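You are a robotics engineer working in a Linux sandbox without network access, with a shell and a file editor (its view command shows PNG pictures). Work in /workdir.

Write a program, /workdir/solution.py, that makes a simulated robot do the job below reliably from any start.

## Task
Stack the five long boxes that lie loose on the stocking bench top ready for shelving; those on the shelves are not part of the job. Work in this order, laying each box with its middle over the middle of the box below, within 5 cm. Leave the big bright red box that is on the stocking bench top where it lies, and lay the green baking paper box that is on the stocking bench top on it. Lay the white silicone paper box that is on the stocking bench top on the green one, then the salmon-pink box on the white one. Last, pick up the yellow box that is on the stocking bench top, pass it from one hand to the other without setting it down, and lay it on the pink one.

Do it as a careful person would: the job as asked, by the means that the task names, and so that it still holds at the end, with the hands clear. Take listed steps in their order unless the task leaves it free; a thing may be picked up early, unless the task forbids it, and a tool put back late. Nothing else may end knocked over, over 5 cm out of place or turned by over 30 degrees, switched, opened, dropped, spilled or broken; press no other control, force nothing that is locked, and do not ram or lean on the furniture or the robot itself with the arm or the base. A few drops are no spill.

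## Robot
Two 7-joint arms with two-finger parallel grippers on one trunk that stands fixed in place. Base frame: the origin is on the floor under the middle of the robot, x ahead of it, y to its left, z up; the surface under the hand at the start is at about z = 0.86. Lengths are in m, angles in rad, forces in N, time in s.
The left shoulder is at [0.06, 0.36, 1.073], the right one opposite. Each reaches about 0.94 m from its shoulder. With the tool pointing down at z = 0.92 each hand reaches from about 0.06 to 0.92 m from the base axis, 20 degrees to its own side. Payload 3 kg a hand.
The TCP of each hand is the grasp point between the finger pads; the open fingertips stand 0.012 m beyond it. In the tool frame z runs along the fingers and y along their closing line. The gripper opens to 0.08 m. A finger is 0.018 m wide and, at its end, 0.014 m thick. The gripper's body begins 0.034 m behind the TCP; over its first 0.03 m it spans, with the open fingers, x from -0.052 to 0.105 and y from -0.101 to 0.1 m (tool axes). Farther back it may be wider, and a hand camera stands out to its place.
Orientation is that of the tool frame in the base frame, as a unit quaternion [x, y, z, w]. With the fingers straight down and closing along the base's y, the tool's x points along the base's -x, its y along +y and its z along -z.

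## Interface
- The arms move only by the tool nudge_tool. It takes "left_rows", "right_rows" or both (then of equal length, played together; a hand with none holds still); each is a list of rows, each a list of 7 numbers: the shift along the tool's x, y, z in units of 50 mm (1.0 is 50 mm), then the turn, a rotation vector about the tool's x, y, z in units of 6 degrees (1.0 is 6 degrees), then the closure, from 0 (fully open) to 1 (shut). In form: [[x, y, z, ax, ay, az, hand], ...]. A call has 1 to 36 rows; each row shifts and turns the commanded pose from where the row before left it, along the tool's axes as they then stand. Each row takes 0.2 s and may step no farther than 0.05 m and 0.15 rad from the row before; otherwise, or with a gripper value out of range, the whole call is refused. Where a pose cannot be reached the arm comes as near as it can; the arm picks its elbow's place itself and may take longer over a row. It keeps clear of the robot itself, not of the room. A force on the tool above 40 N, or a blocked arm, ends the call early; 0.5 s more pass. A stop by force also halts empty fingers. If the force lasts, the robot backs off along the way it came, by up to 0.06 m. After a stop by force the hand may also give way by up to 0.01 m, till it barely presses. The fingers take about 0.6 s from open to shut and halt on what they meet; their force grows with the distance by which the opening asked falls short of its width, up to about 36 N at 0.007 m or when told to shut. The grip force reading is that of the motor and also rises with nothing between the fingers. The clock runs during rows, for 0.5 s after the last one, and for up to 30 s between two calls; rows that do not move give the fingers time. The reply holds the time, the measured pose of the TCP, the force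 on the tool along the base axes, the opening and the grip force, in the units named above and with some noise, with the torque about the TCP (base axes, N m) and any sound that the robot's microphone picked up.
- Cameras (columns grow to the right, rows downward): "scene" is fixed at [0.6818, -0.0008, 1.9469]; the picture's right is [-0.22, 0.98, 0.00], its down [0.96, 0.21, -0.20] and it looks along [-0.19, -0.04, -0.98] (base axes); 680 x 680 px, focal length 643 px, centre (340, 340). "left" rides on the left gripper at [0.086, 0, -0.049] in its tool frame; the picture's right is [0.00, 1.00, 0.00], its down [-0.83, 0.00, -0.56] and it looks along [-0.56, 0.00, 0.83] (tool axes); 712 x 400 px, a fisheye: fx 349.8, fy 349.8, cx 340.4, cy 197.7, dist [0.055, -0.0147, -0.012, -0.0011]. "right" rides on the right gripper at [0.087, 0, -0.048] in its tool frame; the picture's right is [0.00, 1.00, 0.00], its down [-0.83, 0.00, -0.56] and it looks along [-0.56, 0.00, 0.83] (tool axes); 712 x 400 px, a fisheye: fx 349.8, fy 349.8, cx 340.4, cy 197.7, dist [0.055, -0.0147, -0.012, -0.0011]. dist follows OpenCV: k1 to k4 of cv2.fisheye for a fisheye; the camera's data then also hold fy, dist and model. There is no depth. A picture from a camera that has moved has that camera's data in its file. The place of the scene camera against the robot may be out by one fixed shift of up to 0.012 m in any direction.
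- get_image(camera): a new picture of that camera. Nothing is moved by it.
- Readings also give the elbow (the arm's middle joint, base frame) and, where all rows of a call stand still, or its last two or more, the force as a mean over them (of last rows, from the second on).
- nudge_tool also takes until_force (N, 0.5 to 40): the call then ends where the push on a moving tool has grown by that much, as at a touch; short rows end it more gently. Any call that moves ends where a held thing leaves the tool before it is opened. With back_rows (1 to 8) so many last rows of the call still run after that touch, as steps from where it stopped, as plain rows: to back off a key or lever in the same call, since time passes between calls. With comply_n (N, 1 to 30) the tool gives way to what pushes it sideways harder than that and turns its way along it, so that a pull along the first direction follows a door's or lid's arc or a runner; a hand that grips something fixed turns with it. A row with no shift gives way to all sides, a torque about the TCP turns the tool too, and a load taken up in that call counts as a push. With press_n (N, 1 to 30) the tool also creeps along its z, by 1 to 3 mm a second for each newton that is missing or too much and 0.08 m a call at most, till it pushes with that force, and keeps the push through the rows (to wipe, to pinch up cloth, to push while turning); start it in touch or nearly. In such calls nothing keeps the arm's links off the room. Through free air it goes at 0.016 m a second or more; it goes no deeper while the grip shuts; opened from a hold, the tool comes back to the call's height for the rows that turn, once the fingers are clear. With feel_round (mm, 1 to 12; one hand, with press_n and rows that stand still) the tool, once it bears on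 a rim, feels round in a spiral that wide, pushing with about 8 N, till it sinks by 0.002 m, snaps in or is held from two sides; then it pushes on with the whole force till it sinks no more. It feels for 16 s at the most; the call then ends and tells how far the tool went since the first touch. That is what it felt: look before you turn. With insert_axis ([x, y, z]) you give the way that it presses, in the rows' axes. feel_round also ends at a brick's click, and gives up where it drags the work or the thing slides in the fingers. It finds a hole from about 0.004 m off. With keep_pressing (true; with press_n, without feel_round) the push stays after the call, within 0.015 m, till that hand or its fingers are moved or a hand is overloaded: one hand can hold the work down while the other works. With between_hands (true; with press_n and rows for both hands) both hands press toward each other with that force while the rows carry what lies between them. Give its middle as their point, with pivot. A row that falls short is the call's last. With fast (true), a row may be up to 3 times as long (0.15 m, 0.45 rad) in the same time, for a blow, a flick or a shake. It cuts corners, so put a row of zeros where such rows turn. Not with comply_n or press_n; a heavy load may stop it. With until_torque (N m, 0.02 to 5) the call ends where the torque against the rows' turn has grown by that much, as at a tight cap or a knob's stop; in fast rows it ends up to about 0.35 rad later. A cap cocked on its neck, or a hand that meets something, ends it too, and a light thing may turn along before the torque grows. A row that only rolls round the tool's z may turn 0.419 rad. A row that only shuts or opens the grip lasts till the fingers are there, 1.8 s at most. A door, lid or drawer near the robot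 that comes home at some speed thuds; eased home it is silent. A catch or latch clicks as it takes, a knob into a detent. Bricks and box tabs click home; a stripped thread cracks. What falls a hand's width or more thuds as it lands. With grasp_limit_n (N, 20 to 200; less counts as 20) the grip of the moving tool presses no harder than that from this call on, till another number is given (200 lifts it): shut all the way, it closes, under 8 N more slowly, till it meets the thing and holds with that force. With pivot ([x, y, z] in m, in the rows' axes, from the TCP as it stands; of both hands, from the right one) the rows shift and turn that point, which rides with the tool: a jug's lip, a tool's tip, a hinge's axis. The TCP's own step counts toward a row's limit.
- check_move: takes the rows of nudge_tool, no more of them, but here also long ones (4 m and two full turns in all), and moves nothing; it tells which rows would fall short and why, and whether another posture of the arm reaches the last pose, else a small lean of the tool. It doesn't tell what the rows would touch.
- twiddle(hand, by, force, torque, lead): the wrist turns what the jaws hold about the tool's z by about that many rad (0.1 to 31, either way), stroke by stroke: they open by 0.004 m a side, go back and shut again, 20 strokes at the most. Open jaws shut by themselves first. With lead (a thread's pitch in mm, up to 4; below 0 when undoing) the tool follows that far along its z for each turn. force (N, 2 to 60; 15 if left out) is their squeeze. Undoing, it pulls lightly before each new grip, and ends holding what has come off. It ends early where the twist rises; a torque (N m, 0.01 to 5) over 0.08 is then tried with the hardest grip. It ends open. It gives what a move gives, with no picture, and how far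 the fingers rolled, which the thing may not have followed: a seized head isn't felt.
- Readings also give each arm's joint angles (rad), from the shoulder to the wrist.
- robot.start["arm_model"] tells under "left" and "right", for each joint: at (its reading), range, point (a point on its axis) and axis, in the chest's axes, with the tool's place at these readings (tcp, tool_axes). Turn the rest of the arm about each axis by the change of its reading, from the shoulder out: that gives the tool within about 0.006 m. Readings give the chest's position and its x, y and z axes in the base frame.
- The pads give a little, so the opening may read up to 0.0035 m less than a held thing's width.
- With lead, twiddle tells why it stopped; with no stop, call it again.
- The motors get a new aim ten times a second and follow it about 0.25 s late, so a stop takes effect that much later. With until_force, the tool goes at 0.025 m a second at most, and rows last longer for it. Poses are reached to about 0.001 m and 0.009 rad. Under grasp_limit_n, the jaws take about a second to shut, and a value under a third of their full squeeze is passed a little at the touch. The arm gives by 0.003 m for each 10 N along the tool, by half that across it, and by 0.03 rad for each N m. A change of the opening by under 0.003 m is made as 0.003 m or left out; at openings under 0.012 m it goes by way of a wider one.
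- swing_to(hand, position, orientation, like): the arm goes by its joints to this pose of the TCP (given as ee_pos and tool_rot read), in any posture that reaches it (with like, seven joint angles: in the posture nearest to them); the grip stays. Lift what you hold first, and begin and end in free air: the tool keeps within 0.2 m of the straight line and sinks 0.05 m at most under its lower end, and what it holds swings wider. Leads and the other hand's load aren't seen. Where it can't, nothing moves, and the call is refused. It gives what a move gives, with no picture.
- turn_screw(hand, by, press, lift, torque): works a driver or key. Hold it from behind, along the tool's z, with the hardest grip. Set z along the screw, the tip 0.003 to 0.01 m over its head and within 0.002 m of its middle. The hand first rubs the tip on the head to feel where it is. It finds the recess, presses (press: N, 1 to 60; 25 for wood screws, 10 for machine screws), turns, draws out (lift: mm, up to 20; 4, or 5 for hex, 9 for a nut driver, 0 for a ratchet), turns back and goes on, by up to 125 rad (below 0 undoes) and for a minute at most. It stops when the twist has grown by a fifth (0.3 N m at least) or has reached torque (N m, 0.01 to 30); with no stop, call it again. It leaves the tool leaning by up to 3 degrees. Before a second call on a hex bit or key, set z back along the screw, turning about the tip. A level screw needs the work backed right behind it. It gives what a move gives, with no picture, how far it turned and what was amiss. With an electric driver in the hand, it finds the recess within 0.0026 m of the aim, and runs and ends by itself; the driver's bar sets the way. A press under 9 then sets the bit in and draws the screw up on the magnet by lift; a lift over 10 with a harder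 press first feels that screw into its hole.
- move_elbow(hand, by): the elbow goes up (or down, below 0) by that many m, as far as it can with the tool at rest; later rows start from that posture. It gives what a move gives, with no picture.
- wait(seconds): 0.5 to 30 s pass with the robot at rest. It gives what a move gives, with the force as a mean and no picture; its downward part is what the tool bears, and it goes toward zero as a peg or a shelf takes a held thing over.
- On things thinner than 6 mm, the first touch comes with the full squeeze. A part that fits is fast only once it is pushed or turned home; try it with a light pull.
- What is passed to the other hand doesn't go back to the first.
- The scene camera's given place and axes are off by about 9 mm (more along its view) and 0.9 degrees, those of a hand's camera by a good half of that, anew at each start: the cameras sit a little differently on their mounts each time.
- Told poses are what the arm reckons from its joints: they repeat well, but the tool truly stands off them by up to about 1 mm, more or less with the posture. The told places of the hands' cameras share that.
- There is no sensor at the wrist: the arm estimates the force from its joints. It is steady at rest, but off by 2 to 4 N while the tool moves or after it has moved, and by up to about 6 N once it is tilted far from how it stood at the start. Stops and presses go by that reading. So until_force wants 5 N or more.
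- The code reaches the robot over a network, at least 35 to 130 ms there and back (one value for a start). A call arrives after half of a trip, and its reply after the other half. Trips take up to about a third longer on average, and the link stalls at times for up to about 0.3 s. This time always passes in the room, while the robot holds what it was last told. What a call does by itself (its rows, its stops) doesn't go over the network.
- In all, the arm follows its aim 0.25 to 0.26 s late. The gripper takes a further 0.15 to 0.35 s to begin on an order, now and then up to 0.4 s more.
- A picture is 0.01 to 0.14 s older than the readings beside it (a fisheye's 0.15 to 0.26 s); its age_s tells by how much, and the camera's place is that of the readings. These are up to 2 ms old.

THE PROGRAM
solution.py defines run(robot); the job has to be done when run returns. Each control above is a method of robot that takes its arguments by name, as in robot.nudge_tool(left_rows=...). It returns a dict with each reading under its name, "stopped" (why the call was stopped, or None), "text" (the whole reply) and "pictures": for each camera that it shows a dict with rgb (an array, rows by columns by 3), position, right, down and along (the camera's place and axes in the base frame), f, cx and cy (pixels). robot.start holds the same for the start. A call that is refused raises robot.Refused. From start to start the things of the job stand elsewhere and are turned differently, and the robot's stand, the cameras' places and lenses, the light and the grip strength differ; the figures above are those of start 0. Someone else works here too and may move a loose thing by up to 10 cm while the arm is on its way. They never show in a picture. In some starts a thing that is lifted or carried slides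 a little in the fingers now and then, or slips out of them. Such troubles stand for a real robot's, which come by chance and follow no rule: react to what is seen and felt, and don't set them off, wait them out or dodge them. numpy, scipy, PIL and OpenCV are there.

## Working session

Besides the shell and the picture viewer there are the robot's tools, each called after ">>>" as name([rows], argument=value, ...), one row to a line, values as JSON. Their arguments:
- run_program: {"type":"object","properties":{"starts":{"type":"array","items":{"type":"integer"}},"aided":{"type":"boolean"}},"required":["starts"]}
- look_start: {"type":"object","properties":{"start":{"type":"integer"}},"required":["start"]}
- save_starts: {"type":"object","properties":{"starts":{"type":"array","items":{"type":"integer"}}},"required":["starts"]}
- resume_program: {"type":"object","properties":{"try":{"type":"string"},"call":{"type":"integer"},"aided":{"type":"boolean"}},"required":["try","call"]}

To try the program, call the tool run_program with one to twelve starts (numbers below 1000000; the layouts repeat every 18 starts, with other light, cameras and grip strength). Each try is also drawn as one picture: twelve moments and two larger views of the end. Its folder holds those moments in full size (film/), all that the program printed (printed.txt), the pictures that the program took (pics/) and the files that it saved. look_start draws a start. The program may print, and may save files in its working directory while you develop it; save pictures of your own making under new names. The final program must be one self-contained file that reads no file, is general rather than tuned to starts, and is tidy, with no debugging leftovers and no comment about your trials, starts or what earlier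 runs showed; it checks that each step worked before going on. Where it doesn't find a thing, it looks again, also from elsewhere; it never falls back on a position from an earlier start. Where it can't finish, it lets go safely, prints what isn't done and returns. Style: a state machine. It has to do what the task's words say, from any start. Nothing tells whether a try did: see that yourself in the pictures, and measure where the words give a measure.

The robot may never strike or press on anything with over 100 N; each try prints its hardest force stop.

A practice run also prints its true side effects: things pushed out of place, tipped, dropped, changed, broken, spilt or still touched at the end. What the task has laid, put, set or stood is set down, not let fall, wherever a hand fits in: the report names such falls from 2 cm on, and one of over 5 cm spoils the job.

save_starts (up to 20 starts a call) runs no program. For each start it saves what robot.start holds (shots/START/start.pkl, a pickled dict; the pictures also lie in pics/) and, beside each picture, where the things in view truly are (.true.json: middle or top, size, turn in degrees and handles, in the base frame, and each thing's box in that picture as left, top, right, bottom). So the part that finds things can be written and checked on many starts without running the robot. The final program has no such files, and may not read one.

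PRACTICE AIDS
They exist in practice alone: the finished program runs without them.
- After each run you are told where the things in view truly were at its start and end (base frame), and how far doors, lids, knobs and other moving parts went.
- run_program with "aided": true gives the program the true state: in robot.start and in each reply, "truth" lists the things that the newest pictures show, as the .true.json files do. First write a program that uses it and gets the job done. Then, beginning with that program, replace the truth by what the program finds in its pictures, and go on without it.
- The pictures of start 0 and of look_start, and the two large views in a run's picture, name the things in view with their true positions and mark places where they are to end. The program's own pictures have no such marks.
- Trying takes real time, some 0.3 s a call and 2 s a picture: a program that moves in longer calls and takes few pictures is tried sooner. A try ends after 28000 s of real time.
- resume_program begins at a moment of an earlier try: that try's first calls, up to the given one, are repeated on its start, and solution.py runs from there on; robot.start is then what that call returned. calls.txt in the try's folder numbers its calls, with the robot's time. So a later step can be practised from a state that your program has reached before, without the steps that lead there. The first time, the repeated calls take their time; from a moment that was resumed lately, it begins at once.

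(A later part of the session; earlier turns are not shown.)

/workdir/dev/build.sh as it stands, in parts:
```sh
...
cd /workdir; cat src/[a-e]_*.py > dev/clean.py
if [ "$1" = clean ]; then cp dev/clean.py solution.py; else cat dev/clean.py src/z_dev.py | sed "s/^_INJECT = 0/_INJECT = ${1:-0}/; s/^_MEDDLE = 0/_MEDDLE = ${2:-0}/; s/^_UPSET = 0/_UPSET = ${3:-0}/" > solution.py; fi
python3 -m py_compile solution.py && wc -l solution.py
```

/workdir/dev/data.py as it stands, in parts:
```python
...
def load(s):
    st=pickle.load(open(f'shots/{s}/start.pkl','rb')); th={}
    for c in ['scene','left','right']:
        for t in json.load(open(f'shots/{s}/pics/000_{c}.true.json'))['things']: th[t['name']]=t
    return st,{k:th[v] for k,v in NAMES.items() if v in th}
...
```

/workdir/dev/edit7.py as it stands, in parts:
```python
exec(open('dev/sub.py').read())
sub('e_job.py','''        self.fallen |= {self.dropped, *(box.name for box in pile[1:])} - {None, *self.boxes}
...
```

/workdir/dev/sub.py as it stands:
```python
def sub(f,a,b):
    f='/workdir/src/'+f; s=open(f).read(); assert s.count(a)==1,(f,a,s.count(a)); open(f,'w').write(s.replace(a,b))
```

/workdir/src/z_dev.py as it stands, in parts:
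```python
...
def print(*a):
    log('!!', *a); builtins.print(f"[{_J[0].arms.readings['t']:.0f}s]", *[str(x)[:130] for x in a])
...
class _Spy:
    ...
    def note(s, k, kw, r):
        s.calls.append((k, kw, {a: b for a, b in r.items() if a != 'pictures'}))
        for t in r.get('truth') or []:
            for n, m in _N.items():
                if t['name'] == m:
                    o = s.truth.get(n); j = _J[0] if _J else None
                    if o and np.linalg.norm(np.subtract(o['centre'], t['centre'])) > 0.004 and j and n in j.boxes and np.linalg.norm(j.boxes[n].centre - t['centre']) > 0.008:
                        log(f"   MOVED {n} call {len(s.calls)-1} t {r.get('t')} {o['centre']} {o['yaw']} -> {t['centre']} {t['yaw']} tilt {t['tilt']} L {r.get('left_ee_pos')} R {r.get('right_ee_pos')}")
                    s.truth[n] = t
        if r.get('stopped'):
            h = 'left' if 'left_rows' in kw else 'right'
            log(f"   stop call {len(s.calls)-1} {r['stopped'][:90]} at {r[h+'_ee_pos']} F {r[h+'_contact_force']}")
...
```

```bash
cd /workdir; python3 dev/sum.py 46 | cut -c1-200
```

```text
046_start300 gR[0,.015,.08,0,0] 
      MOVED green call 12 t 25.1 [0.405, -0.368, 0.889] 73.0 -> [0.405, -0.368, 0.919] 73.0 tilt 0 L [0.3695, 0.58, 1.1997] R [0.4059, -0.3643, 0.9332]
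      
      MOVED green call 15 t 31.7 [0.405, -0.368, 0.919] 73.0 -> [0.552, -0.564, 0.927] -15.0 tilt 0 L [0.3695, 0.58, 1.1997] R [0.5553, -0.5641, 0.9411]
      
      MOVED green call 17 t 34.6 [0.552, -0.564, 0.927] -15.0 -> [0.547, -0.584, 0.918] -15.0 tilt 34 L [0.3695, 0.58, 1.1997] R [0.5481, -0.5913, 0.9301]
      
      MOVED green call 18 t 37.2 [0.547, -0.584, 0.918] -15.0 -> [0.547, -0.584, 0.9] -15.0 tilt 34 L [0.3697, 0.5801, 1.1996] R [0.5486, -0.5917, 0.9115]
      
      MOVED green call 19 t 38.6 [0.547, -0.584, 0.9] -15.0 -> [0.549, -0.579, 0.899] -15.0 tilt 27 L [0.3696, 0.5803, 1.1995] R [0.5486, -0.5914, 0.9121]
      
      MOVED green call 20 t 40.9 [0.549, -0.579, 0.899] -15.0 -> [0.543, -0.6, 0.9] -15.0 tilt 57 L [0.3696, 0.5801, 1.1996] R [0.5414, -0.6151, 0.918]
      
      MOVED green call 21 t 42.0 [0.543, -0.6, 0.9] -15.0 -> [0.542, -0.604, 0.899] -15.0 tilt 63 L [0.3696, 0.5802, 1.1996] R [0.5414, -0.6152, 0.9179]
      
      MOVED green call 22 t 44.6 [0.542, -0.604, 0.899] -15.0 -> [0.539, -0.615, 0.889] -15.0 tilt 90 L [0.3696, 0.5802, 1.1995] R [0.5352, -0.64, 0.9412]
      
      FELL staged green x1 call 25 {'centre': [0.539, -0.615, 0.889], 'yaw': -15.0, 'tilt': 90}
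      
      !! Setback in sight: staged
      gR 
      inspect   t66 call33 cpu0.4 green FELL? tilt 90 -> roll [ 0.58 -0.66] by right [(1, 0.25), (0, -0.01)]
      
      MOVED green call 47 t 88.3 [0.592, -0.637, 0.9] -14.0 -> [0.591, -0.643, 0.899] -14.0 tilt 64 L [0.3696, 0.5802, 1.1996] R [0.5925, -0.6318, 0.9076]
      
      MOVED green call 48 t 90.7 [0.591, -0.643, 0.899] -14.0 -> [0.595, -0.628, 0.901] -14.0 tilt 42 L [0.3694, 0.5803, 1.1996] R [0.5986, -0.6076, 0.9155]
      
      MOVED green call 49 t 92.3 [0.595, -0.628, 0.901] -14.0 -> [0.597, -0.618, 0.899] -14.0 tilt 28 L [0.3696, 0.5802, 1.1996] R [0.5985, -0.6074, 0.9151]
      gR 
      inspect   t110 call59 cpu0.2 green FELL? tilt 0 -> stack [(1, 0.02), (0, 0.0), (-1, 0.03), (0, -0.02)]
      wR pR 
      MOVED pink call 109 t 188.5 [0.661, 0.08, 0.888] -91.0 -> [0.661, 0.08, 0.917] -91.0 tilt 0 L [0.6613, 0.0803, 0.9265] R [0.3681, -0.5791, 1.1987]
      
      MOVED pink call 112 t 191.7 [0.661, 0.08, 0.917] -91.0 -> [0.651, 0.046, 0.939] -61.0 tilt 1 L [0.6512, 0.0462, 0.9483] R [0.368, -0.5792, 1.1987]
      
      MOVED pink call 114 t 194.8 [0.651, 0.046, 0.939] -61.0 -> [0.631, 0.033, 0.925] -61.0 tilt 34 L [0.6266, 0.0306, 0.9331] R [0.368, -0.5792, 1.1987]
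      
      MOVED pink call 115 t 198.0 [0.631, 0.033, 0.925] -61.0 -> [0.631, 0.033, 0.898] -61.0 tilt 34 L [0.6264, 0.0304, 0.9059] R [0.368, -0.5791, 1.1987]
      
      MOVED pink call 116 t 199.3 [0.631, 0.033, 0.898] -61.0 -> [0.635, 0.035, 0.897] -61.0 tilt 26 L [0.6262, 0.0306, 0.9064] R [0.3679, -0.5792, 1.1987]
      
      MOVED pink call 117 t 201.6 [0.635, 0.035, 0.897] -61.0 -> [0.622, 0.028, 0.899] -61.0 tilt 49 L [0.6044, 0.0181, 0.9134] R [0.3679, -0.5791, 1.1987]
      
      MOVED pink call 118 t 203.0 [0.622, 0.028, 0.899] -61.0 -> [0.612, 0.022, 0.896] -61.0 tilt 66 L [0.6048, 0.0189, 0.9124] R [0.3679, -0.5792, 1.1987]
      
      MOVED pink call 119 t 205.5 [0.612, 0.022, 0.896] -61.0 -> [0.603, 0.017, 0.887] -60.0 tilt 90 L [0.5828, 0.0063, 0.9355] R [0.3679, -0.5791, 1.1987]
      
      MOVED pink call 129 t 220.7 [0.606, 0.019, 0.888] -61.0 -> [0.606, 0.02, 0.917] -61.0 tilt 90 L [0.6058, 0.0202, 0.9259] R [0.368, -0.5792, 1.1987]
      
      MOVED pink call 132 t 222.6 [0.606, 0.02, 0.917] -61.0 -> [0.648, 0.045, 0.927] -60.0 tilt 90 L [0.6483, 0.0459, 0.9362] R [0.3681, -0.5791, 1.1987]
      
      MOVED pink call 134 t 225.5 [0.648, 0.045, 0.927] -60.0 -> [0.631, 0.035, 0.919] -60.0 tilt 124 L [0.6268, 0.0329, 0.9259] R [0.368, -0.5791, 1.1987]
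      
      MOVED pink call 135 t 228.2 [0.631, 0.035, 0.919] -60.0 -> [0.632, 0.036, 0.898] -60.0 tilt 124 L [0.6273, 0.0337, 0.9051] R [0.368, -0.5792, 1.1987]
      
      MOVED pink call 136 t 229.6 [0.632, 0.036, 0.898] -60.0 -> [0.636, 0.038, 0.897] -60.0 tilt 116 L [0.6273, 0.0336, 0.9059] R [0.3679, -0.5791, 1.1987]
      
      MOVED pink call 137 t 231.9 [0.636, 0.038, 0.897] -60.0 -> [0.623, 0.03, 0.899] -60.0 tilt 139 L [0.6056, 0.0212, 0.9127] R [0.3679, -0.5791, 1.1987]
      pR pR[0,.019,.08,0,0] pR[0,.019,.08,0,0] yL[.047,.018,.08,14.0,0]
      err survey:4/3/1/0.5 sight:5/5/0/0.6 grasp:3/1/3/0.5 verify:3/5/1/0.4 aim:3/1/4/0.5 pass_over:3/1/4/0.1
046_start301 gR[0,.015,.08,0,0] wR pL[.02,.023,.08,0,0] 
      MOVED pink call 55 t 89.5 [0.757, 0.23, 0.888] -90.0 -> [0.757, 0.23, 0.917] -90.0 tilt 0 L [0.7568, 0.2305, 0.9283] R [0.3696, -0.5805, 1.1977]
      
      MOVED pink call 58 t 95.0 [0.757, 0.23, 0.917] -90.0 -> [0.447, 0.099, 0.93] -90.0 tilt 1 L [0.4469, 0.0996, 0.9403] R [0.3695, -0.5805, 1.1977]
      
      MOVED pink call 60 t 98.0 [0.447, 0.099, 0.93] -90.0 -> [0.467, 0.099, 0.92] -90.0 tilt 34 L [0.4728, 0.0991, 0.9289] R [0.3695, -0.5806, 1.1977]
      
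      MOVED pink call 61 t 100.7 [0.467, 0.099, 0.92] -90.0 -> [0.467, 0.099, 0.898] -90.0 tilt 34 L [0.4731, 0.0994, 0.9069] R [0.3696, -0.5805, 1.1977]
      
      MOVED pink call 62 t 102.1 [0.467, 0.099, 0.898] -90.0 -> [0.462, 0.099, 0.897] -90.0 tilt 26 L [0.4729, 0.0992, 0.9073] R [0.3695, -0.5805, 1.1977]
      
      MOVED pink call 63 t 104.5 [0.462, 0.099, 0.897] -90.0 -> [0.484, 0.099, 0.898] -90.0 tilt 58 L [0.4975, 0.0997, 0.9133] R [0.3696, -0.5805, 1.1977]
      
      MOVED pink call 64 t 105.7 [0.484, 0.099, 0.898] -90.0 -> [0.489, 0.099, 0.896] -90.0 tilt 66 L [0.4977, 0.0997, 0.9132] R [0.3695, -0.5805, 1.1977]
      
      MOVED pink call 65 t 108.3 [0.489, 0.099, 0.896] -90.0 -> [0.499, 0.099, 0.887] -90.0 tilt 90 L [0.5231, 0.0989, 0.9362] R [0.3695, -0.5805, 1.1977]
      
      FELL staged pink x1 call 68 {'centre': [0.499, 0.099, 0.887], 'yaw': -90.0, 'tilt': 90}
      
      !! Setback in sight: staged
      pR 
      inspect   t139 call79 cpu0.6 pink FELL? tilt 90 -> roll [0.54 0.1 ] by right [(1, -0.0), (0, 0.0), (-1, 0.25), (0, -0.01)]
      
      MOVED pink call 94 t 167.0 [0.516, 0.099, 0.898] -90.0 -> [0.521, 0.099, 0.897] -90.0 tilt 63 L [0.3701, 0.5799, 1.1989] R [0.5113, 0.0995, 0.9058]
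      
      MOVED pink call 95 t 169.3 [0.521, 0.099, 0.897] -90.0 -> [0.5, 0.099, 0.898] -90.0 tilt 32 L [0.3701, 0.58, 1.1989] R [0.4874, 0.0993, 0.912]
      
      MOVED pink call 96 t 170.5 [0.5, 0.099, 0.898] -90.0 -> [0.494, 0.099, 0.896] -90.0 tilt 24 L [0.3701, 0.5799, 1.1989] R [0.4873, 0.0993, 0.9121]
      pR 
      inspect   t193 call107 cpu0.3 pink FELL? tilt 0 -> stack [(1, 0.01), (0, -0.01), (-1, 0.0), (0, 0.0)]
      yL[.047,.018,.08,14.0,0] 
      MOVED yellow call 137 t 247.3 [0.59, 0.307, 0.885] -76.0 -> [0.59, 0.307, 0.915] -76.0 tilt 0 L [0.5899, 0.3075, 0.9192] R [0.3693, -0.5794, 1.1991]
      
      MOVED yellow call 140 t 249.7 [0.59, 0.307, 0.915] -76.0 -> [0.647, 0.314, 0.923] -75.0 tilt 0 L [0.6475, 0.3141, 0.9268] R [0.3693, -0.5794, 1.1992]
      
      MOVED yellow call 142 t 252.6 [0.647, 0.314, 0.923] -75.0 -> [0.63, 0.31, 0.912] -75.0 tilt 34 L [0.628, 0.3093, 0.9156] R [0.3693, -0.5794, 1.1991]
      
      MOVED yellow call 143 t 255.2 [0.63, 0.31, 0.912] -75.0 -> [0.631, 0.309, 0.894] -75.0 tilt 34 L [0.6282, 0.3088, 0.8981] R [0.3692, -0.5794, 1.1992]
      
      MOVED yellow call 144 t 256.5 [0.631, 0.309, 0.894] -75.0 -> [0.636, 0.311, 0.893] -75.0 tilt 24 L [0.6284, 0.3087, 0.8986] R [0.3692, -0.5794, 1.1991]
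      
      MOVED yellow call 145 t 258.9 [0.636, 0.311, 0.893] -75.0 -> [0.618, 0.306, 0.895] -75.0 tilt 54 L [0.6042, 0.3029, 0.9051] R [0.3691, -0.5794, 1.1992]
      
      MOVED yellow call 146 t 260.3 [0.618, 0.306, 0.895] -75.0 -> [0.607, 0.303, 0.891] -75.0 tilt 73 L [0.604, 0.3029, 0.9047] R [0.3692, -0.5794, 1.1992]
      
      MOVED yellow call 147 t 262.9 [0.607, 0.303, 0.891] -75.0 -> [0.605, 0.302, 0.885] -75.0 tilt 90 L [0.5793, 0.2963, 0.9274] R [0.3692, -0.5794, 1.1991]
      
      MOVED yellow call 157 t 278.4 [0.605, 0.302, 0.885] -75.0 -> [0.605, 0.302, 0.914] -75.0 tilt 90 L [0.6048, 0.3019, 0.9207] R [0.3692, -0.5793, 1.1992]
      
      MOVED yellow call 160 t 280.4 [0.605, 0.302, 0.914] -75.0 -> [0.648, 0.314, 0.924] -75.0 tilt 90 L [0.6477, 0.3129, 0.9303] R [0.3693, -0.5794, 1.1991]
      
      MOVED yellow call 162 t 283.4 [0.648, 0.314, 0.924] -75.0 -> [0.63, 0.309, 0.915] -75.0 tilt 124 L [0.627, 0.3078, 0.9197] R [0.3693, -0.5793, 1.1992]
      
      MOVED yellow call 163 t 286.0 [0.63, 0.309, 0.915] -75.0 -> [0.63, 0.309, 0.894] -75.0 tilt 124 L [0.6271, 0.3074, 0.8995] R [0.3693, -0.5795, 1.1991]
      
      MOVED yellow call 164 t 287.3 [0.63, 0.309, 0.894] -75.0 -> [0.635, 0.311, 0.893] -75.0 tilt 115 L [0.6265, 0.3076, 0.9] R [0.3692, -0.5794, 1.1992]
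      
      MOVED yellow call 165 t 289.7 [0.635, 0.311, 0.893] -75.0 -> [0.614, 0.305, 0.894] -75.0 tilt 150 L [0.6035, 0.3017, 0.9062] R [0.3692, -0.5794, 1.1992]
      yL[.047,.018,.08,14.0,0] yR[.047,.018,.08,14.0,0] yL[.047,.018,.08,14.0,0] yL[.047,.018,.08,14.0,0] yR[.047,.018,.08,14.0,0]
      err survey:10/42/30/0.6 sight:11/40/30/0.5 grasp:3/1/2/0.4 aim:1/1/3/0.4 verify:2/1/1/0.6 pass_over:3/1/5/0
046_start302 gR wR[0,.023,.08,0,5] pL> pR 
      MOVED pink call 72 t 115.3 [0.56, -0.003, 0.888] -90.0 -> [0.56, -0.003, 0.917] -90.0 tilt 0 L [0.56, -0.0035, 0.9254] R [0.3708, -0.5799, 1.1994]
      
      MOVED pink call 75 t 117.3 [0.56, -0.003, 0.917] -90.0 -> [0.505, -0.022, 0.926] -90.0 tilt 0 L [0.5047, -0.0231, 0.9352] R [0.3707, -0.5799, 1.1994]
      
      MOVED pink call 77 t 120.2 [0.505, -0.022, 0.926] -90.0 -> [0.525, -0.022, 0.918] -90.0 tilt 34 L [0.5297, -0.023, 0.925] R [0.3707, -0.5799, 1.1995]
      
      MOVED pink call 78 t 122.8 [0.525, -0.022, 0.918] -90.0 -> [0.525, -0.022, 0.898] -90.0 tilt 34 L [0.5295, -0.0228, 0.9053] R [0.3708, -0.5799, 1.1994]
      
      MOVED pink call 79 t 124.1 [0.525, -0.022, 0.898] -90.0 -> [0.52, -0.022, 0.897] -90.0 tilt 26 L [0.5293, -0.023, 0.9058] R [0.3706, -0.5799, 1.1995]
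      
      MOVED pink call 80 t 126.5 [0.52, -0.022, 0.897] -90.0 -> [0.541, -0.022, 0.898] -90.0 tilt 58 L [0.5539, -0.0229, 0.9118] R [0.3707, -0.5799, 1.1995]
      
      MOVED pink call 81 t 127.8 [0.541, -0.022, 0.898] -90.0 -> [0.546, -0.022, 0.896] -90.0 tilt 66 L [0.5541, -0.0228, 0.9116] R [0.3707, -0.5799, 1.1994]
      
      MOVED pink call 82 t 130.3 [0.546, -0.022, 0.896] -90.0 -> [0.557, -0.022, 0.887] -90.0 tilt 90 L [0.5801, -0.023, 0.935] R [0.3707, -0.5799, 1.1995]
      
      MOVED pink call 92 t 145.9 [0.558, -0.022, 0.888] -90.0 -> [0.558, -0.022, 0.918] -90.0 tilt 90 L [0.5581, -0.0231, 0.926] R [0.3708, -0.5799, 1.1994]
      
      MOVED pink call 95 t 148.0 [0.558, -0.022, 0.918] -90.0 -> [0.506, -0.022, 0.926] -90.0 tilt 90 L [0.5053, -0.0229, 0.9343] R [0.3707, -0.5797, 1.1995]
      
      MOVED pink call 97 t 150.9 [0.506, -0.022, 0.926] -90.0 -> [0.525, -0.022, 0.917] -90.0 tilt 124 L [0.5294, -0.0228, 0.9235] R [0.3707, -0.5799, 1.1995]
      
      MOVED pink call 98 t 153.4 [0.525, -0.022, 0.917] -90.0 -> [0.526, -0.023, 0.898] -90.0 tilt 124 L [0.5303, -0.0237, 0.9046] R [0.3708, -0.5799, 1.1994]
      
      MOVED pink call 99 t 154.8 [0.526, -0.023, 0.898] -90.0 -> [0.521, -0.023, 0.897] -90.0 tilt 116 L [0.53, -0.0239, 0.9051] R [0.3706, -0.5799, 1.1995]
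      
      MOVED pink call 100 t 157.1 [0.521, -0.023, 0.897] -90.0 -> [0.541, -0.023, 0.898] -90.0 tilt 147 L [0.5533, -0.0233, 0.9111] R [0.3707, -0.5799, 1.1995]
      
      MOVED pink call 101 t 158.3 [0.541, -0.023, 0.898] -90.0 -> [0.547, -0.023, 0.897] -90.0 tilt 155 L [0.5534, -0.0234, 0.9111] R [0.3707, -0.5799, 1.1994]
      
      FELL staged pink x2 call 105 {'centre': [0.547, -0.023, 0.897], 'yaw': -90.0, 'tilt': 155}
      
      !! Setback in sight: staged
      pR 
      inspect   t181 call113 cpu0.5 pink FELL? tilt 155 -> roll [ 0.51 -0.02] by right [(1, 0.0), (0, 0.21)]
      
      MOVED pink call 127 t 202.9 [0.525, -0.022, 0.898] -90.0 -> [0.52, -0.022, 0.897] -90.0 tilt 154 L [0.3685, 0.5808, 1.1984] R [0.5292, -0.0197, 0.9051]
      
      MOVED pink call 128 t 205.4 [0.52, -0.022, 0.897] -90.0 -> [0.541, -0.022, 0.898] -90.0 tilt 122 L [0.3686, 0.5808, 1.1984] R [0.5539, -0.0199, 0.9111]
      
      MOVED pink call 129 t 206.7 [0.541, -0.022, 0.898] -90.0 -> [0.547, -0.022, 0.896] -90.0 tilt 114 L [0.3686, 0.5808, 1.1984] R [0.5541, -0.02, 0.9111]
      pR 
      inspect   t218 call137 cpu0.4 pink FELL? tilt 90 -> roll [ 0.51 -0.02] by right [(1, 0.22), (0, -0.0)]
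      
      MOVED pink call 151 t 240.8 [0.526, -0.022, 0.898] -90.0 -> [0.52, -0.022, 0.897] -90.0 tilt 64 L [0.3685, 0.5808, 1.1984] R [0.5297, -0.0201, 0.9049]
      
      MOVED pink call 152 t 243.1 [0.52, -0.022, 0.897] -90.0 -> [0.542, -0.022, 0.898] -90.0 tilt 32 L [0.3686, 0.5808, 1.1984] R [0.5544, -0.0207, 0.911]
      
      MOVED pink call 153 t 244.5 [0.542, -0.022, 0.898] -90.0 -> [0.547, -0.022, 0.896] -90.0 tilt 24 L [0.3686, 0.5808, 1.1984] R [0.5545, -0.0207, 0.9109]
      pR 
      inspect   t262 call163 cpu0.2 pink FELL? tilt 0 -> stack [(1, -0.0), (0, -0.0), (-1, 0.01), (0, 0.0)]
      yL[.047,.018,.08,14.0,0]
      err survey:5/12/10/0.5 sight:3/11/10/0.6 grasp:2/0/3/0.5 aim:2/0/7/0.3 verify:3/2/1/0.5 pass_over:4/0/8/0
046_start303 wR>[0,.015,.08,0,-5.0] gR 
      MOVED green call 29 t 59.6 [0.489, -0.325, 0.889] 86.0 -> [0.489, -0.325, 0.918] 86.0 tilt 0 L [0.3698, 0.5796, 1.1999] R [0.4869, -0.3545, 0.9309]
      
      MOVED green call 32 t 68.4 [0.489, -0.325, 0.918] 86.0 -> [0.42, -0.339, 0.932] -91.0 tilt 0 L [0.3696, 0.5797, 1.2] R [0.4198, -0.3098, 0.9442]
      
      MOVED green call 35 t 72.2 [0.42, -0.339, 0.932] -91.0 -> [0.44, -0.338, 0.922] -90.0 tilt 34 L [0.3697, 0.5799, 1.1999] R [0.4479, -0.3086, 0.9329]
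      
      MOVED green call 36 t 75.0 [0.44, -0.338, 0.922] -90.0 -> [0.441, -0.338, 0.9] -91.0 tilt 34 L [0.3697, 0.5796, 1.2] R [0.4481, -0.3092, 0.9107]
      
      MOVED green call 37 t 76.4 [0.441, -0.338, 0.9] -91.0 -> [0.436, -0.338, 0.899] -91.0 tilt 27 L [0.3697, 0.5797, 1.2] R [0.448, -0.3092, 0.911]
      
      MOVED green call 38 t 78.8 [0.436, -0.338, 0.899] -91.0 -> [0.457, -0.338, 0.9] -91.0 tilt 56 L [0.3697, 0.5797, 1.1999] R [0.4722, -0.3095, 0.9173]
      
      MOVED green call 39 t 80.2 [0.457, -0.338, 0.9] -91.0 -> [0.461, -0.338, 0.899] -91.0 tilt 62 L [0.3697, 0.5797, 1.1999] R [0.4724, -0.3095, 0.9173]
      
      MOVED green call 40 t 82.8 [0.461, -0.338, 0.899] -91.0 -> [0.474, -0.338, 0.889] -90.0 tilt 90 L [0.3697, 0.5797, 1.1999] R [0.4977, -0.31, 0.9403]
      
      FELL staged green x1 call 43 {'centre': [0.474, -0.338, 0.889], 'yaw': -90.0, 'tilt': 90}
      
      !! Setback in sight: staged
      gR 
      inspect   t107 call53 cpu0.6 green FELL? tilt 90 -> roll [ 0.42 -0.42] by right [(1, -0.0), (0, 0.02), (-1, 0.2), (0, 0.02)]
      
      MOVED green call 67 t 136.6 [0.443, -0.419, 0.9] 90.0 -> [0.438, -0.419, 0.899] 90.0 tilt 63 L [0.3697, 0.5797, 1.1999] R [0.4482, -0.4198, 0.9088]
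      
      MOVED green call 68 t 139.0 [0.438, -0.419, 0.899] 90.0 -> [0.46, -0.419, 0.9] 90.0 tilt 32 L [0.3697, 0.5797, 1.1999] R [0.4735, -0.4199, 0.9144]
      gR 
      inspect   t162 call79 cpu0.2 green FELL? tilt 0 -> stack [(1, 0.01), (0, -0.03), (-1, 0.0), (0, -0.03)]
      wR[0,.019,.08,0,0] 
      MOVED white call 107 t 205.3 [0.562, 0.079, 0.885] 90.0 -> [0.562, 0.078, 0.915] 90.0 tilt 0 L [0.3697, 0.5795, 1.1997] R [0.5621, 0.0821, 0.9221]
      
      MOVED white call 110 t 208.6 [0.562, 0.078, 0.915] 90.0 -> [0.491, -0.048, 0.925] 75.0 tilt 1 L [0.3697, 0.5796, 1.1998] R [0.4926, -0.0443, 0.9327]
      
      MOVED white call 112 t 211.6 [0.491, -0.048, 0.925] 75.0 -> [0.509, -0.053, 0.915] 74.0 tilt 34 L [0.3697, 0.5795, 1.1998] R [0.5141, -0.0503, 0.9212]
      
      MOVED white call 113 t 214.3 [0.509, -0.053, 0.915] 74.0 -> [0.509, -0.052, 0.894] 74.0 tilt 34 L [0.3698, 0.5795, 1.1998] R [0.5144, -0.0496, 0.9003]
      
      MOVED white call 114 t 215.7 [0.509, -0.052, 0.894] 74.0 -> [0.504, -0.051, 0.893] 75.0 tilt 25 L [0.3697, 0.5795, 1.1998] R [0.5144, -0.0494, 0.9007]
      
      MOVED white call 115 t 218.1 [0.504, -0.051, 0.893] 75.0 -> [0.525, -0.056, 0.894] 75.0 tilt 61 L [0.3697, 0.5795, 1.1998] R [0.5379, -0.0567, 0.9069]
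      
      MOVED white call 116 t 219.7 [0.525, -0.056, 0.894] 75.0 -> [0.538, -0.06, 0.885] 75.0 tilt 90 L [0.3697, 0.5795, 1.1998] R [0.5379, -0.0566, 0.9069]
      
      FELL staged white x1 call 120 {'centre': [0.538, -0.06, 0.885], 'yaw': 75.0, 'tilt': 90}
      
      !! Setback in sight: staged
      wR[0,.019,.08,0,0] 
      inspect   t243 call128 cpu0.4 white FELL? tilt 90 -> roll [ 0.59 -0.09] by right [(1, 0.29), (0, -0.01)]
      wR 
      inspect   t276 call146 cpu0.4 white FELL? tilt 90 -> roll [ 0.59 -0.09] by left [(1, 0.28), (0, -0.01)]
      
      MOVED white call 161 t 305.7 [0.572, -0.091, 0.895] 75.0 -> [0.576, -0.093, 0.893] 75.0 tilt 65 L [0.5661, -0.0939, 0.901] R [0.37, -0.5803, 1.1994]
      
      MOVED white call 162 t 308.1 [0.576, -0.093, 0.893] 75.0 -> [0.555, -0.087, 0.894] 75.0 tilt 29 L [0.5423, -0.0872, 0.9074] R [0.37, -0.5803, 1.1994]
      wR 
      inspect   t335 call174 cpu0.2 white FELL? tilt 0 -> stack [(1, 0.01), (0, 0.01), (-1, -0.07), (0, -0.0)]
      wR wR~c1.1_press-1,0,0_by_[-0.04_-0.____0.__] wR pR[.03,.023,.08,0,0] yL[.047,.018,.08,14.0,0] yR yR[0,.015,.08,0,0]
      err survey:4/2/1/0.4 sight:3/3/1/0.5 grasp:3/1/2/0.5 verify:2/2/1/0.2 aim:2/0/2/0.3 pass_over:3/1/4/0.3
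046_start304 gR[0,.019,.08,0,0] wR[-.02,.023,.08,0,0] pL yL[.047,.018,.08,14.0,0] 
      MOVED yellow call 76 t 128.6 [0.446, 0.263, 0.885] -64.0 -> [0.447, 0.263, 0.915] -64.0 tilt 0 L [0.4461, 0.2634, 0.9207] R [0.3703, -0.5803, 1.2004]
      
      MOVED yellow call 79 t 130.7 [0.447, 0.263, 0.915] -64.0 -> [0.418, 0.254, 0.925] -60.0 tilt 0 L [0.4173, 0.255, 0.9306] R [0.3702, -0.5802, 1.2004]
      
      MOVED yellow call 81 t 133.8 [0.418, 0.254, 0.925] -60.0 -> [0.434, 0.263, 0.915] -60.0 tilt 34 L [0.4364, 0.2654, 0.9196] R [0.3702, -0.5802, 1.2005]
      
      MOVED yellow call 82 t 136.5 [0.434, 0.263, 0.915] -60.0 -> [0.434, 0.263, 0.894] -60.0 tilt 34 L [0.4364, 0.2651, 0.8992] R [0.3703, -0.5802, 1.2005]
      
      MOVED yellow call 83 t 138.0 [0.434, 0.263, 0.894] -60.0 -> [0.429, 0.261, 0.893] -60.0 tilt 25 L [0.4363, 0.2652, 0.8994] R [0.3702, -0.5803, 1.2004]
      
      MOVED yellow call 84 t 140.4 [0.429, 0.261, 0.893] -60.0 -> [0.449, 0.272, 0.894] -60.0 tilt 61 L [0.4578, 0.2775, 0.9056] R [0.3703, -0.5802, 1.2004]
      
      MOVED yellow call 85 t 141.7 [0.449, 0.272, 0.894] -60.0 -> [0.455, 0.275, 0.891] -60.0 tilt 73 L [0.4578, 0.2776, 0.9056] R [0.3702, -0.5802, 1.2004]
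      
      MOVED yellow call 86 t 144.3 [0.455, 0.275, 0.891] -60.0 -> [0.461, 0.279, 0.885] -60.0 tilt 90 L [0.4795, 0.2901, 0.9292] R [0.3702, -0.5803, 1.2004]
      
      FELL staged yellow x1 call 89 {'centre': [0.461, 0.279, 0.885], 'yaw': -60.0, 'tilt': 90}
      
      !! Setback in sight: staged
      yL[.047,.018,.08,14.0,0] 
      inspect   t168 call99 cpu0.6 yellow FELL? tilt 90 -> roll [0.51 0.29] by right [(1, -0.0), (0, -0.08), (-1, 0.18), (0, -0.07)]
      
      MOVED yellow call 114 t 199.3 [0.489, 0.287, 0.895] -75.0 -> [0.494, 0.289, 0.893] -75.0 tilt 65 L [0.3688, 0.5805, 1.1992] R [0.4839, 0.2898, 0.9008]
      
      MOVED yellow call 115 t 201.8 [0.494, 0.289, 0.893] -75.0 -> [0.472, 0.283, 0.894] -75.0 tilt 29 L [0.3688, 0.5806, 1.1992] R [0.4601, 0.2836, 0.907]
      
      MOVED yellow call 116 t 203.2 [0.472, 0.283, 0.894] -75.0 -> [0.466, 0.281, 0.891] -75.0 tilt 17 L [0.3688, 0.5805, 1.1992] R [0.46, 0.2836, 0.9069]
      yL[.047,.018,.08,14.0,0] 
      inspect   t229 call127 cpu0.2 yellow FELL? tilt 0 -> stack [(1, -0.05), (0, -0.0), (-1, 0.01), (0, 0.0)]
     
      err survey:2/2/1/0.7 sight:2/1/1/0.3 grasp:2/0/2/0.7 aim:2/0/5/0.3 verify:2/1/1/0.3 pass_over:4/0/4/0.3
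046_start305 gR wR 
      MOVED white call 33 t 58.9 [0.741, -0.195, 0.885] -77.0 -> [0.741, -0.194, 0.915] -77.0 tilt 0 L [0.37, 0.5799, 1.1998] R [0.741, -0.1959, 0.9217]
      
      MOVED white call 36 t 68.1 [0.741, -0.194, 0.914] -77.0 -> [0.374, -0.034, 0.93] 103.0 tilt 0 L [0.37, 0.58, 1.1998] R [0.3732, -0.0313, 0.9373]
      
      MOVED white call 37 t 69.1 [0.374, -0.034, 0.93] 103.0 -> [0.372, -0.032, 0.926] 105.0 tilt 0 L [0.37, 0.5799, 1.1999] R [0.3713, -0.0301, 0.9332]
      
      MOVED white call 39 t 72.0 [0.372, -0.032, 0.926] 105.0 -> [0.389, -0.028, 0.916] 105.0 tilt 34 L [0.37, 0.5799, 1.1999] R [0.3927, -0.0249, 0.922]
      
      MOVED white call 40 t 74.7 [0.389, -0.028, 0.916] 105.0 -> [0.389, -0.028, 0.894] 105.0 tilt 34 L [0.37, 0.5799, 1.1999] R [0.3926, -0.0247, 0.9003]
      
      MOVED white call 41 t 75.9 [0.389, -0.028, 0.894] 105.0 -> [0.384, -0.029, 0.893] 105.0 tilt 24 L [0.3699, 0.5799, 1.1999] R [0.3924, -0.0246, 0.9007]
      
      MOVED white call 42 t 78.2 [0.384, -0.029, 0.893] 105.0 -> [0.399, -0.025, 0.895] 105.0 tilt 49 L [0.3699, 0.5799, 1.1999] R [0.416, -0.018, 0.9076]
      
      MOVED white call 43 t 79.6 [0.399, -0.025, 0.895] 105.0 -> [0.418, -0.02, 0.885] 105.0 tilt 90 L [0.37, 0.5799, 1.1999] R [0.4161, -0.0181, 0.9065]
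      
      FELL staged white x1 call 47 {'centre': [0.418, -0.02, 0.885], 'yaw': 105.0, 'tilt': 90}
      
      !! Setback in sight: staged
      wR 
      inspect   t108 call57 cpu0.6 white FELL? tilt 90 -> roll [ 0.45 -0.01] by right [(1, -0.0), (0, -0.0), (-1, 0.2), (0, 0.02)]
      
      MOVED white call 71 t 131.8 [0.431, -0.012, 0.894] 105.0 -> [0.437, -0.011, 0.893] 105.0 tilt 65 L [0.37, 0.5799, 1.1999] R [0.4289, -0.0134, 0.8993]
      
      MOVED white call 72 t 134.2 [0.437, -0.011, 0.893] 105.0 -> [0.421, -0.015, 0.895] 105.0 tilt 42 L [0.3699, 0.5799, 1.1999] R [0.4051, -0.0198, 0.9067]
      
      MOVED white call 73 t 136.0 [0.421, -0.015, 0.895] 105.0 -> [0.409, -0.019, 0.892] 105.0 tilt 19 L [0.37, 0.5799, 1.1999] R [0.4049, -0.0199, 0.9069]
      wR 
      inspect   t154 call83 cpu0.2 white FELL? tilt 0 -> stack [(1, 0.01), (0, -0.0), (-1, -0.05), (0, -0.02)]
      pL[.038,.018,.08,8,0] 
      !! staging fell short the pink box sat badly in the fingers
      
      FELL staged pink x1 call 119 {'centre': [0.658, 0.23, 0.888], 'yaw': -90.0, 'tilt': 0}
      
      !! Setback in sight: staged
      pL[.038,.018,.08,8,0] 
      inspect   t231 call129 cpu0.2 pink FELL? tilt 0 -> stack [(1, -0.0), (0, -0.0), (-1, 0.0), (0, -0.0)]
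      yL[.047,.018,.08,14.0,0]
      err survey:3/2/2/0.5 sight:3/2/1/0.8 grasp:2/1/1/0.4 aim:0/1/5/0.5 verify:2/2/1/0.5 pass_over:6/1/6/0.2
```

```bash
cd /workdir; python3 - <<'E'
exec(open('dev/sub.py').read())
sub('z_dev.py',"if o and np.linalg.norm(np.subtract(o['centre'], t['centre'])) > 0.004 and j and n in j.boxes","if o and not (s.state in ('roll', 'staging') and n == j.errand.name) and np.linalg.norm(np.subtract(o['centre'], t['centre'])) > 0.004 and j and n in j.boxes")
E
grep -v "MOVED\|as was asked" runs/046_start300/log.txt | cut -c1-190 | sed -n 28,62p; echo; grep -v "MOVED\|as was asked" runs/046_start301/log.txt | cut -c1-170 | sed -n 38,80p | grep -v "^grasp\|^sight\|^recover"; python3 - <<'E'
import pickle
calls=pickle.load(open('/workdir/runs/046_start300/calls.pkl','rb')); last=None
for i,(k,kw,r) in enumerate(calls):
    for t in r.get('truth') or []:
        if t['name']=='front carton flap':
            v=[t[a] for a in t if a not in('name','box','size')]
            if last and v[0]!=last[0]: print(i,r.get('t'),v,r.get('left_ee_pos'),r.get('right_ee_pos'))
            last=v
E
```

```text
plan      t171 call101 cpu0.0 pink right stack c0.0 grip[1.0, 0.0, 0.023, 0.08, 0.0, 0.0] goal [ 0.542 -0.284  1.058] -91 meet None
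   FELL staged pink x2 call 142 {'centre': [0.604, 0.019, 0.887], 'yaw': -60.0, 'tilt': 180}
!! Setback in sight: staged
recover   t243 call144 cpu0.0 
survey    t247 call146 cpu1.2 r(0.542,-0.287,0.891,-90,0.0)e[-3,-1,0,-0.2,t0] g(0.543,-0.285,0.951,89,0.0)e[3,2,0,0.2,t0] w(0.542,-0.284,1.005,-91,0.0)e[-3,-2,0,0.3,t0] y(0.434,0.187,0.885,4
plan      t247 call146 cpu0.1 pink right stack c0.8 grip[1.0, 0.0, 0.023, 0.08, 0.0, 0.0] goal [ 0.542 -0.284  1.058] -91 meet None
sight     t252 call148 cpu0.2 p(0.600,0.023,0.887,-60,0.0)e[-5,-1,0,-0.0,t180]
inspect   t261 call151 cpu0.5 pink FELL? tilt 180 -> roll [ 0.59 -0.01] by left [(1, 0.0), (0, 0.2)]
sight     t265 call153 cpu0.3 p(0.608,0.021,0.887,-60,0.0)e[-0,4,0,-0.3,t180]
grasp     t274 call160 cpu0.4 held p(0.605,0.023,0.917,-61,0.2)e[-2,0,0,-0.5,t180] F20.0 q[2.766, -0.833, -2.018, 1.785, -0.85, 1.098, -0.002]
roll      t293 call169 cpu0.1 p(0.640,0.020,0.887,-60,0.0)e[-2,5,0,-0.0,t90]
verify    t294 call171 cpu0.1 p(0.642,0.018,0.887,-60,0.0)e[1,5,0,-0.4,t90]
plan      t294 call171 cpu0.0 pink right stack c1.1 grip[1.0, 0.0, 0.019, 0.08, 0.0, 0.0] goal [ 0.542 -0.284  1.058] -91 meet None
sight     t303 call174 cpu0.3 p(0.634,0.020,0.887,-60,0.0)e[-4,-1,0,-0.2,t90]
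inspect   t312 call177 cpu0.6 pink FELL? tilt 90 -> roll [ 0.59 -0.01] by left [(1, 0.28), (0, -0.02)]
sight     t316 call179 cpu0.3 p(0.642,0.018,0.887,-60,0.0)e[0,5,0,-0.5,t90]
grasp     t326 call186 cpu0.4 held p(0.640,0.021,0.917,-60,0.3)e[-2,0,0,-0.2,t90] F20.5 q[2.754, -1.058, -1.883, 1.625, -1.049, 1.269, 0.024]
roll      t344 call195 cpu0.1 p(0.640,0.020,0.887,-60,0.0)e[-2,2,0,-0.0,t0]
verify    t346 call197 cpu0.1 p(0.643,0.019,0.887,-60,0.0)e[1,4,0,-0.0,t0]
plan      t346 call197 cpu0.0 pink right stack c1.1 grip[1.0, 0.0, 0.019, 0.08, 0.0, 0.0] goal [ 0.542 -0.284  1.058] -91 meet None
sight     t354 call200 cpu0.3 p(0.635,0.020,0.887,-60,0.0)e[-5,-1,0,0.2,t0]
inspect   t372 call206 cpu0.4 pink FELL? tilt 0 -> stack [(1, -0.0), (0, 0.03), (-1, 0.0), (0, 0.0)]
sight     t376 call208 cpu0.2 p(0.636,0.020,0.887,-60,0.0)e[-5,-1,0,0.2,t0]
grasp     t385 call215 cpu0.3 held p(0.637,0.019,0.919,-60,0.3)e[-3,-0,1,0.4,t0] F19.3 q[0.291, 0.616, 0.354, 1.606, -0.244, 0.967, -1.375]
aim       t390 call218 cpu0.4 held p(0.688,-0.286,1.096,-91,0.5)e[-2,-1,1,0.4,t0] F20.2 q[-0.058, 0.251, 0.202, 1.66, -0.047, 1.244, -1.408]
lay       t400 call225 cpu0.4 p(0.542,-0.284,1.058,-91,0.0)e[-1,-2,1,0.3,t0]
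verify    t402 call227 cpu0.1 p(0.542,-0.283,1.058,-91,0.0)e[-2,-2,1,0.3,t0]
plan      t402 call227 cpu0.1 yellow left stack c3.7 grip[1.0, 0.047, 0.018, 0.08, 14.0, 0.0] goal [ 0.542 -0.283  1.11 ] 89 meet [0.44 0.16 0.96]
sight     t408 call230 cpu0.2 y(0.437,0.179,0.885,47,0.0)e[-0,-4,0,-0.6,t0]
grasp     t418 call237 cpu0.3 held y(0.438,0.181,0.912,47,0.3)e[3,-1,-3,0.4,t0] F20.2 q[1.836, -1.414, -1.499, 2.424, -1.19, 1.414, -1.222]
pass_over t444 call250 cpu0.2 held y(0.443,0.156,0.950,90,2.3)e[-3,1,-4,0.1,t1] F19.6 q[0.279, 0.311, 0.613, 2.091, -0.049, 0.62, -0.681]
aim       t450 call253 cpu0.5 held y(0.383,-0.277,1.150,90,0.1)e[1,0,-4,0.5,t1] F19.9 q[-0.091, -0.764, 0.087, 2.524, 0.255, 1.391, -1.635]
lay       t462 call260 cpu0.3 y(0.542,-0.283,1.110,89,0.0)e[2,2,1,0.3,t0]
verify    t464 call262 cpu0.1 y(0.542,-0.282,1.110,89,0.0)e[3,2,1,0.3,t0]
plan      t464 call262 cpu0.0 y(0.542,-0.282,1.110,89,0.0)e[3,2,1,0.3,t0]

survey    t304 call174 cpu0.8 r(0.642,-0.139,0.891,-90,0.0)e[-1,-1,0,0.0,t0] g(0.640,-0.139,0.951,-90,0.0)e[-1,-1,0,0.1,t0] w(0.639,-0.139,1.005,90,0.0)e[1,1,1,0.4,t0] p(
plan      t304 call174 cpu0.1 yellow left stack c3.3 grip[-1.0, 0.047, 0.018, 0.08, 14.0, 0.0] goal [ 0.636 -0.14   1.11 ] -89 meet [0.56 0.32 0.96]
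inspect   t311 call178 cpu0.4 yellow FELL? tilt 180 -> roll [0.55 0.29] by left [(1, -0.06), (0, 0.25)]
   stop call 188 stopped in row 6 (left hand): the held thing left the tool; the commanded pose is now the  at [0.5511, 0.2889, 0.93] F [1.7, 0.7, -0.3]
!! Setback in roll: the left hand did not get there: stopped in row 6 (left hand): the held thing left the tool; the commanded pose is now the measured one
survey    t334 call192 cpu0.9 r(0.642,-0.139,0.891,-90,0.0)e[-1,-1,0,0.0,t0] g(0.640,-0.139,0.951,-90,0.0)e[-1,-1,0,0.1,t0] w(0.639,-0.139,1.005,90,0.0)e[1,1,1,0.4,t0] p(
plan      t334 call192 cpu0.1 yellow right stack c3.3 grip[1.0, 0.047, 0.018, 0.08, 14.0, 0.0] goal [ 0.636 -0.14   1.11 ] -89 meet [0.56 0.32 0.96]
inspect   t350 call197 cpu0.5 yellow FELL? tilt 180 -> roll [0.51 0.27] by left [(1, -0.08), (0, 0.24)]
   stop call 207 stopped in row 6 (left hand): the held thing left the tool; the commanded pose is now the  at [0.5121, 0.2657, 0.9302] F [1.4, -1.1, 1.0]
!! Setback in roll: the left hand did not get there: stopped in row 6 (left hand): the held thing left the tool; the commanded pose is now the measured one
survey    t373 call211 cpu0.9 r(0.642,-0.139,0.891,-90,0.0)e[-1,-1,0,0.0,t0] g(0.640,-0.139,0.951,-90,0.0)e[-1,-1,0,0.1,t0] w(0.639,-0.139,1.005,90,0.0)e[1,1,1,0.4,t0] p(
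plan      t373 call211 cpu0.1 yellow left stack c3.3 grip[-1.0, 0.047, 0.018, 0.08, 14.0, 0.0] goal [ 0.636 -0.14   1.11 ] -89 meet [0.53 0.28 0.96]
inspect   t380 call215 cpu0.4 yellow FELL? tilt 180 -> roll [0.47 0.26] by left [(1, -0.09), (0, 0.24)]
roll      t412 call233 cpu0.1 y(0.520,0.260,0.885,-90,0.0)e[-2,0,0,-0.0,t90]
verify    t413 call235 cpu0.1 y(0.519,0.258,0.885,-90,0.0)e[0,-1,0,0.2,t90]
plan      t413 call235 cpu0.1 yellow left stack c3.1 grip[-1.0, 0.047, 0.018, 0.08, 14.0, 0.0] goal [ 0.636 -0.14   1.11 ] -89 meet [0.53 0.28 0.96]
inspect   t419 call239 cpu0.4 yellow FELL? tilt 90 -> roll [0.47 0.26] by left [(1, 0.24), (0, 0.02)]
roll      t450 call257 cpu0.1 y(0.520,0.260,0.885,-90,0.0)e[-1,4,0,-0.0,t0]
verify    t452 call259 cpu0.2 y(0.516,0.258,0.885,-90,0.0)e[1,-0,0,-0.4,t0]
plan      t452 call259 cpu0.1 yellow right stack c3.1 grip[1.0, 0.047, 0.018, 0.08, 14.0, 0.0] goal [ 0.636 -0.14   1.11 ] -89 meet [0.53 0.28 0.96]
inspect   t475 call267 cpu0.3 yellow FELL? tilt 0 -> stack [(1, 0.02), (0, 0.0), (-1, -0.05), (0, -0.01)]
pass_over t519 call290 cpu0.2 held y(0.529,0.284,0.950,-90,0.4)e[-3,1,-5,0.0,t0] F19.5 q[1.944, 0.147, -1.932, 2.443, 0.508, 0.824, -1.925]
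aim       t524 call293 cpu0.3 held y(0.476,-0.141,1.150,-90,0.4)e[-1,0,-3,0.2,t3] F18.9 q[2.014, 0.297, -1.365, 1.773, 0.506, 1.203, -1.049]
lay       t536 call300 cpu0.4 y(0.636,-0.140,1.110,-89,0.0)e[-0,-1,1,-0.5,t0]
verify    t538 call302 cpu0.1 y(0.636,-0.140,1.110,-90,0.0)e[-0,-1,1,-0.6,t0]
plan      t538 call302 cpu0.0 y(0.636,-0.140,1.110,-90,0.0)e[-0,-1,1,-0.6,t0]
168 290.6 [[0.796, 0.055, 1.009], [[0.779, 0.055, 1.038]], 'turns', [0.0, -1.0, 0.0], [0.821, 0.055, 0.976], 124.4, [0.0, 150.0]] [0.6574, 0.0279, 0.9353] [0.3679, -0.5792, 1.1989]
169 293.1 [[0.802, 0.055, 1.013], [[0.789, 0.055, 1.044]], 'turns', [0.0, -1.0, 0.0], [0.821, 0.055, 0.976], 115.1, [0.0, 150.0]] [0.6579, 0.0281, 1.0152] [0.3679, -0.5793, 1.1988]
```

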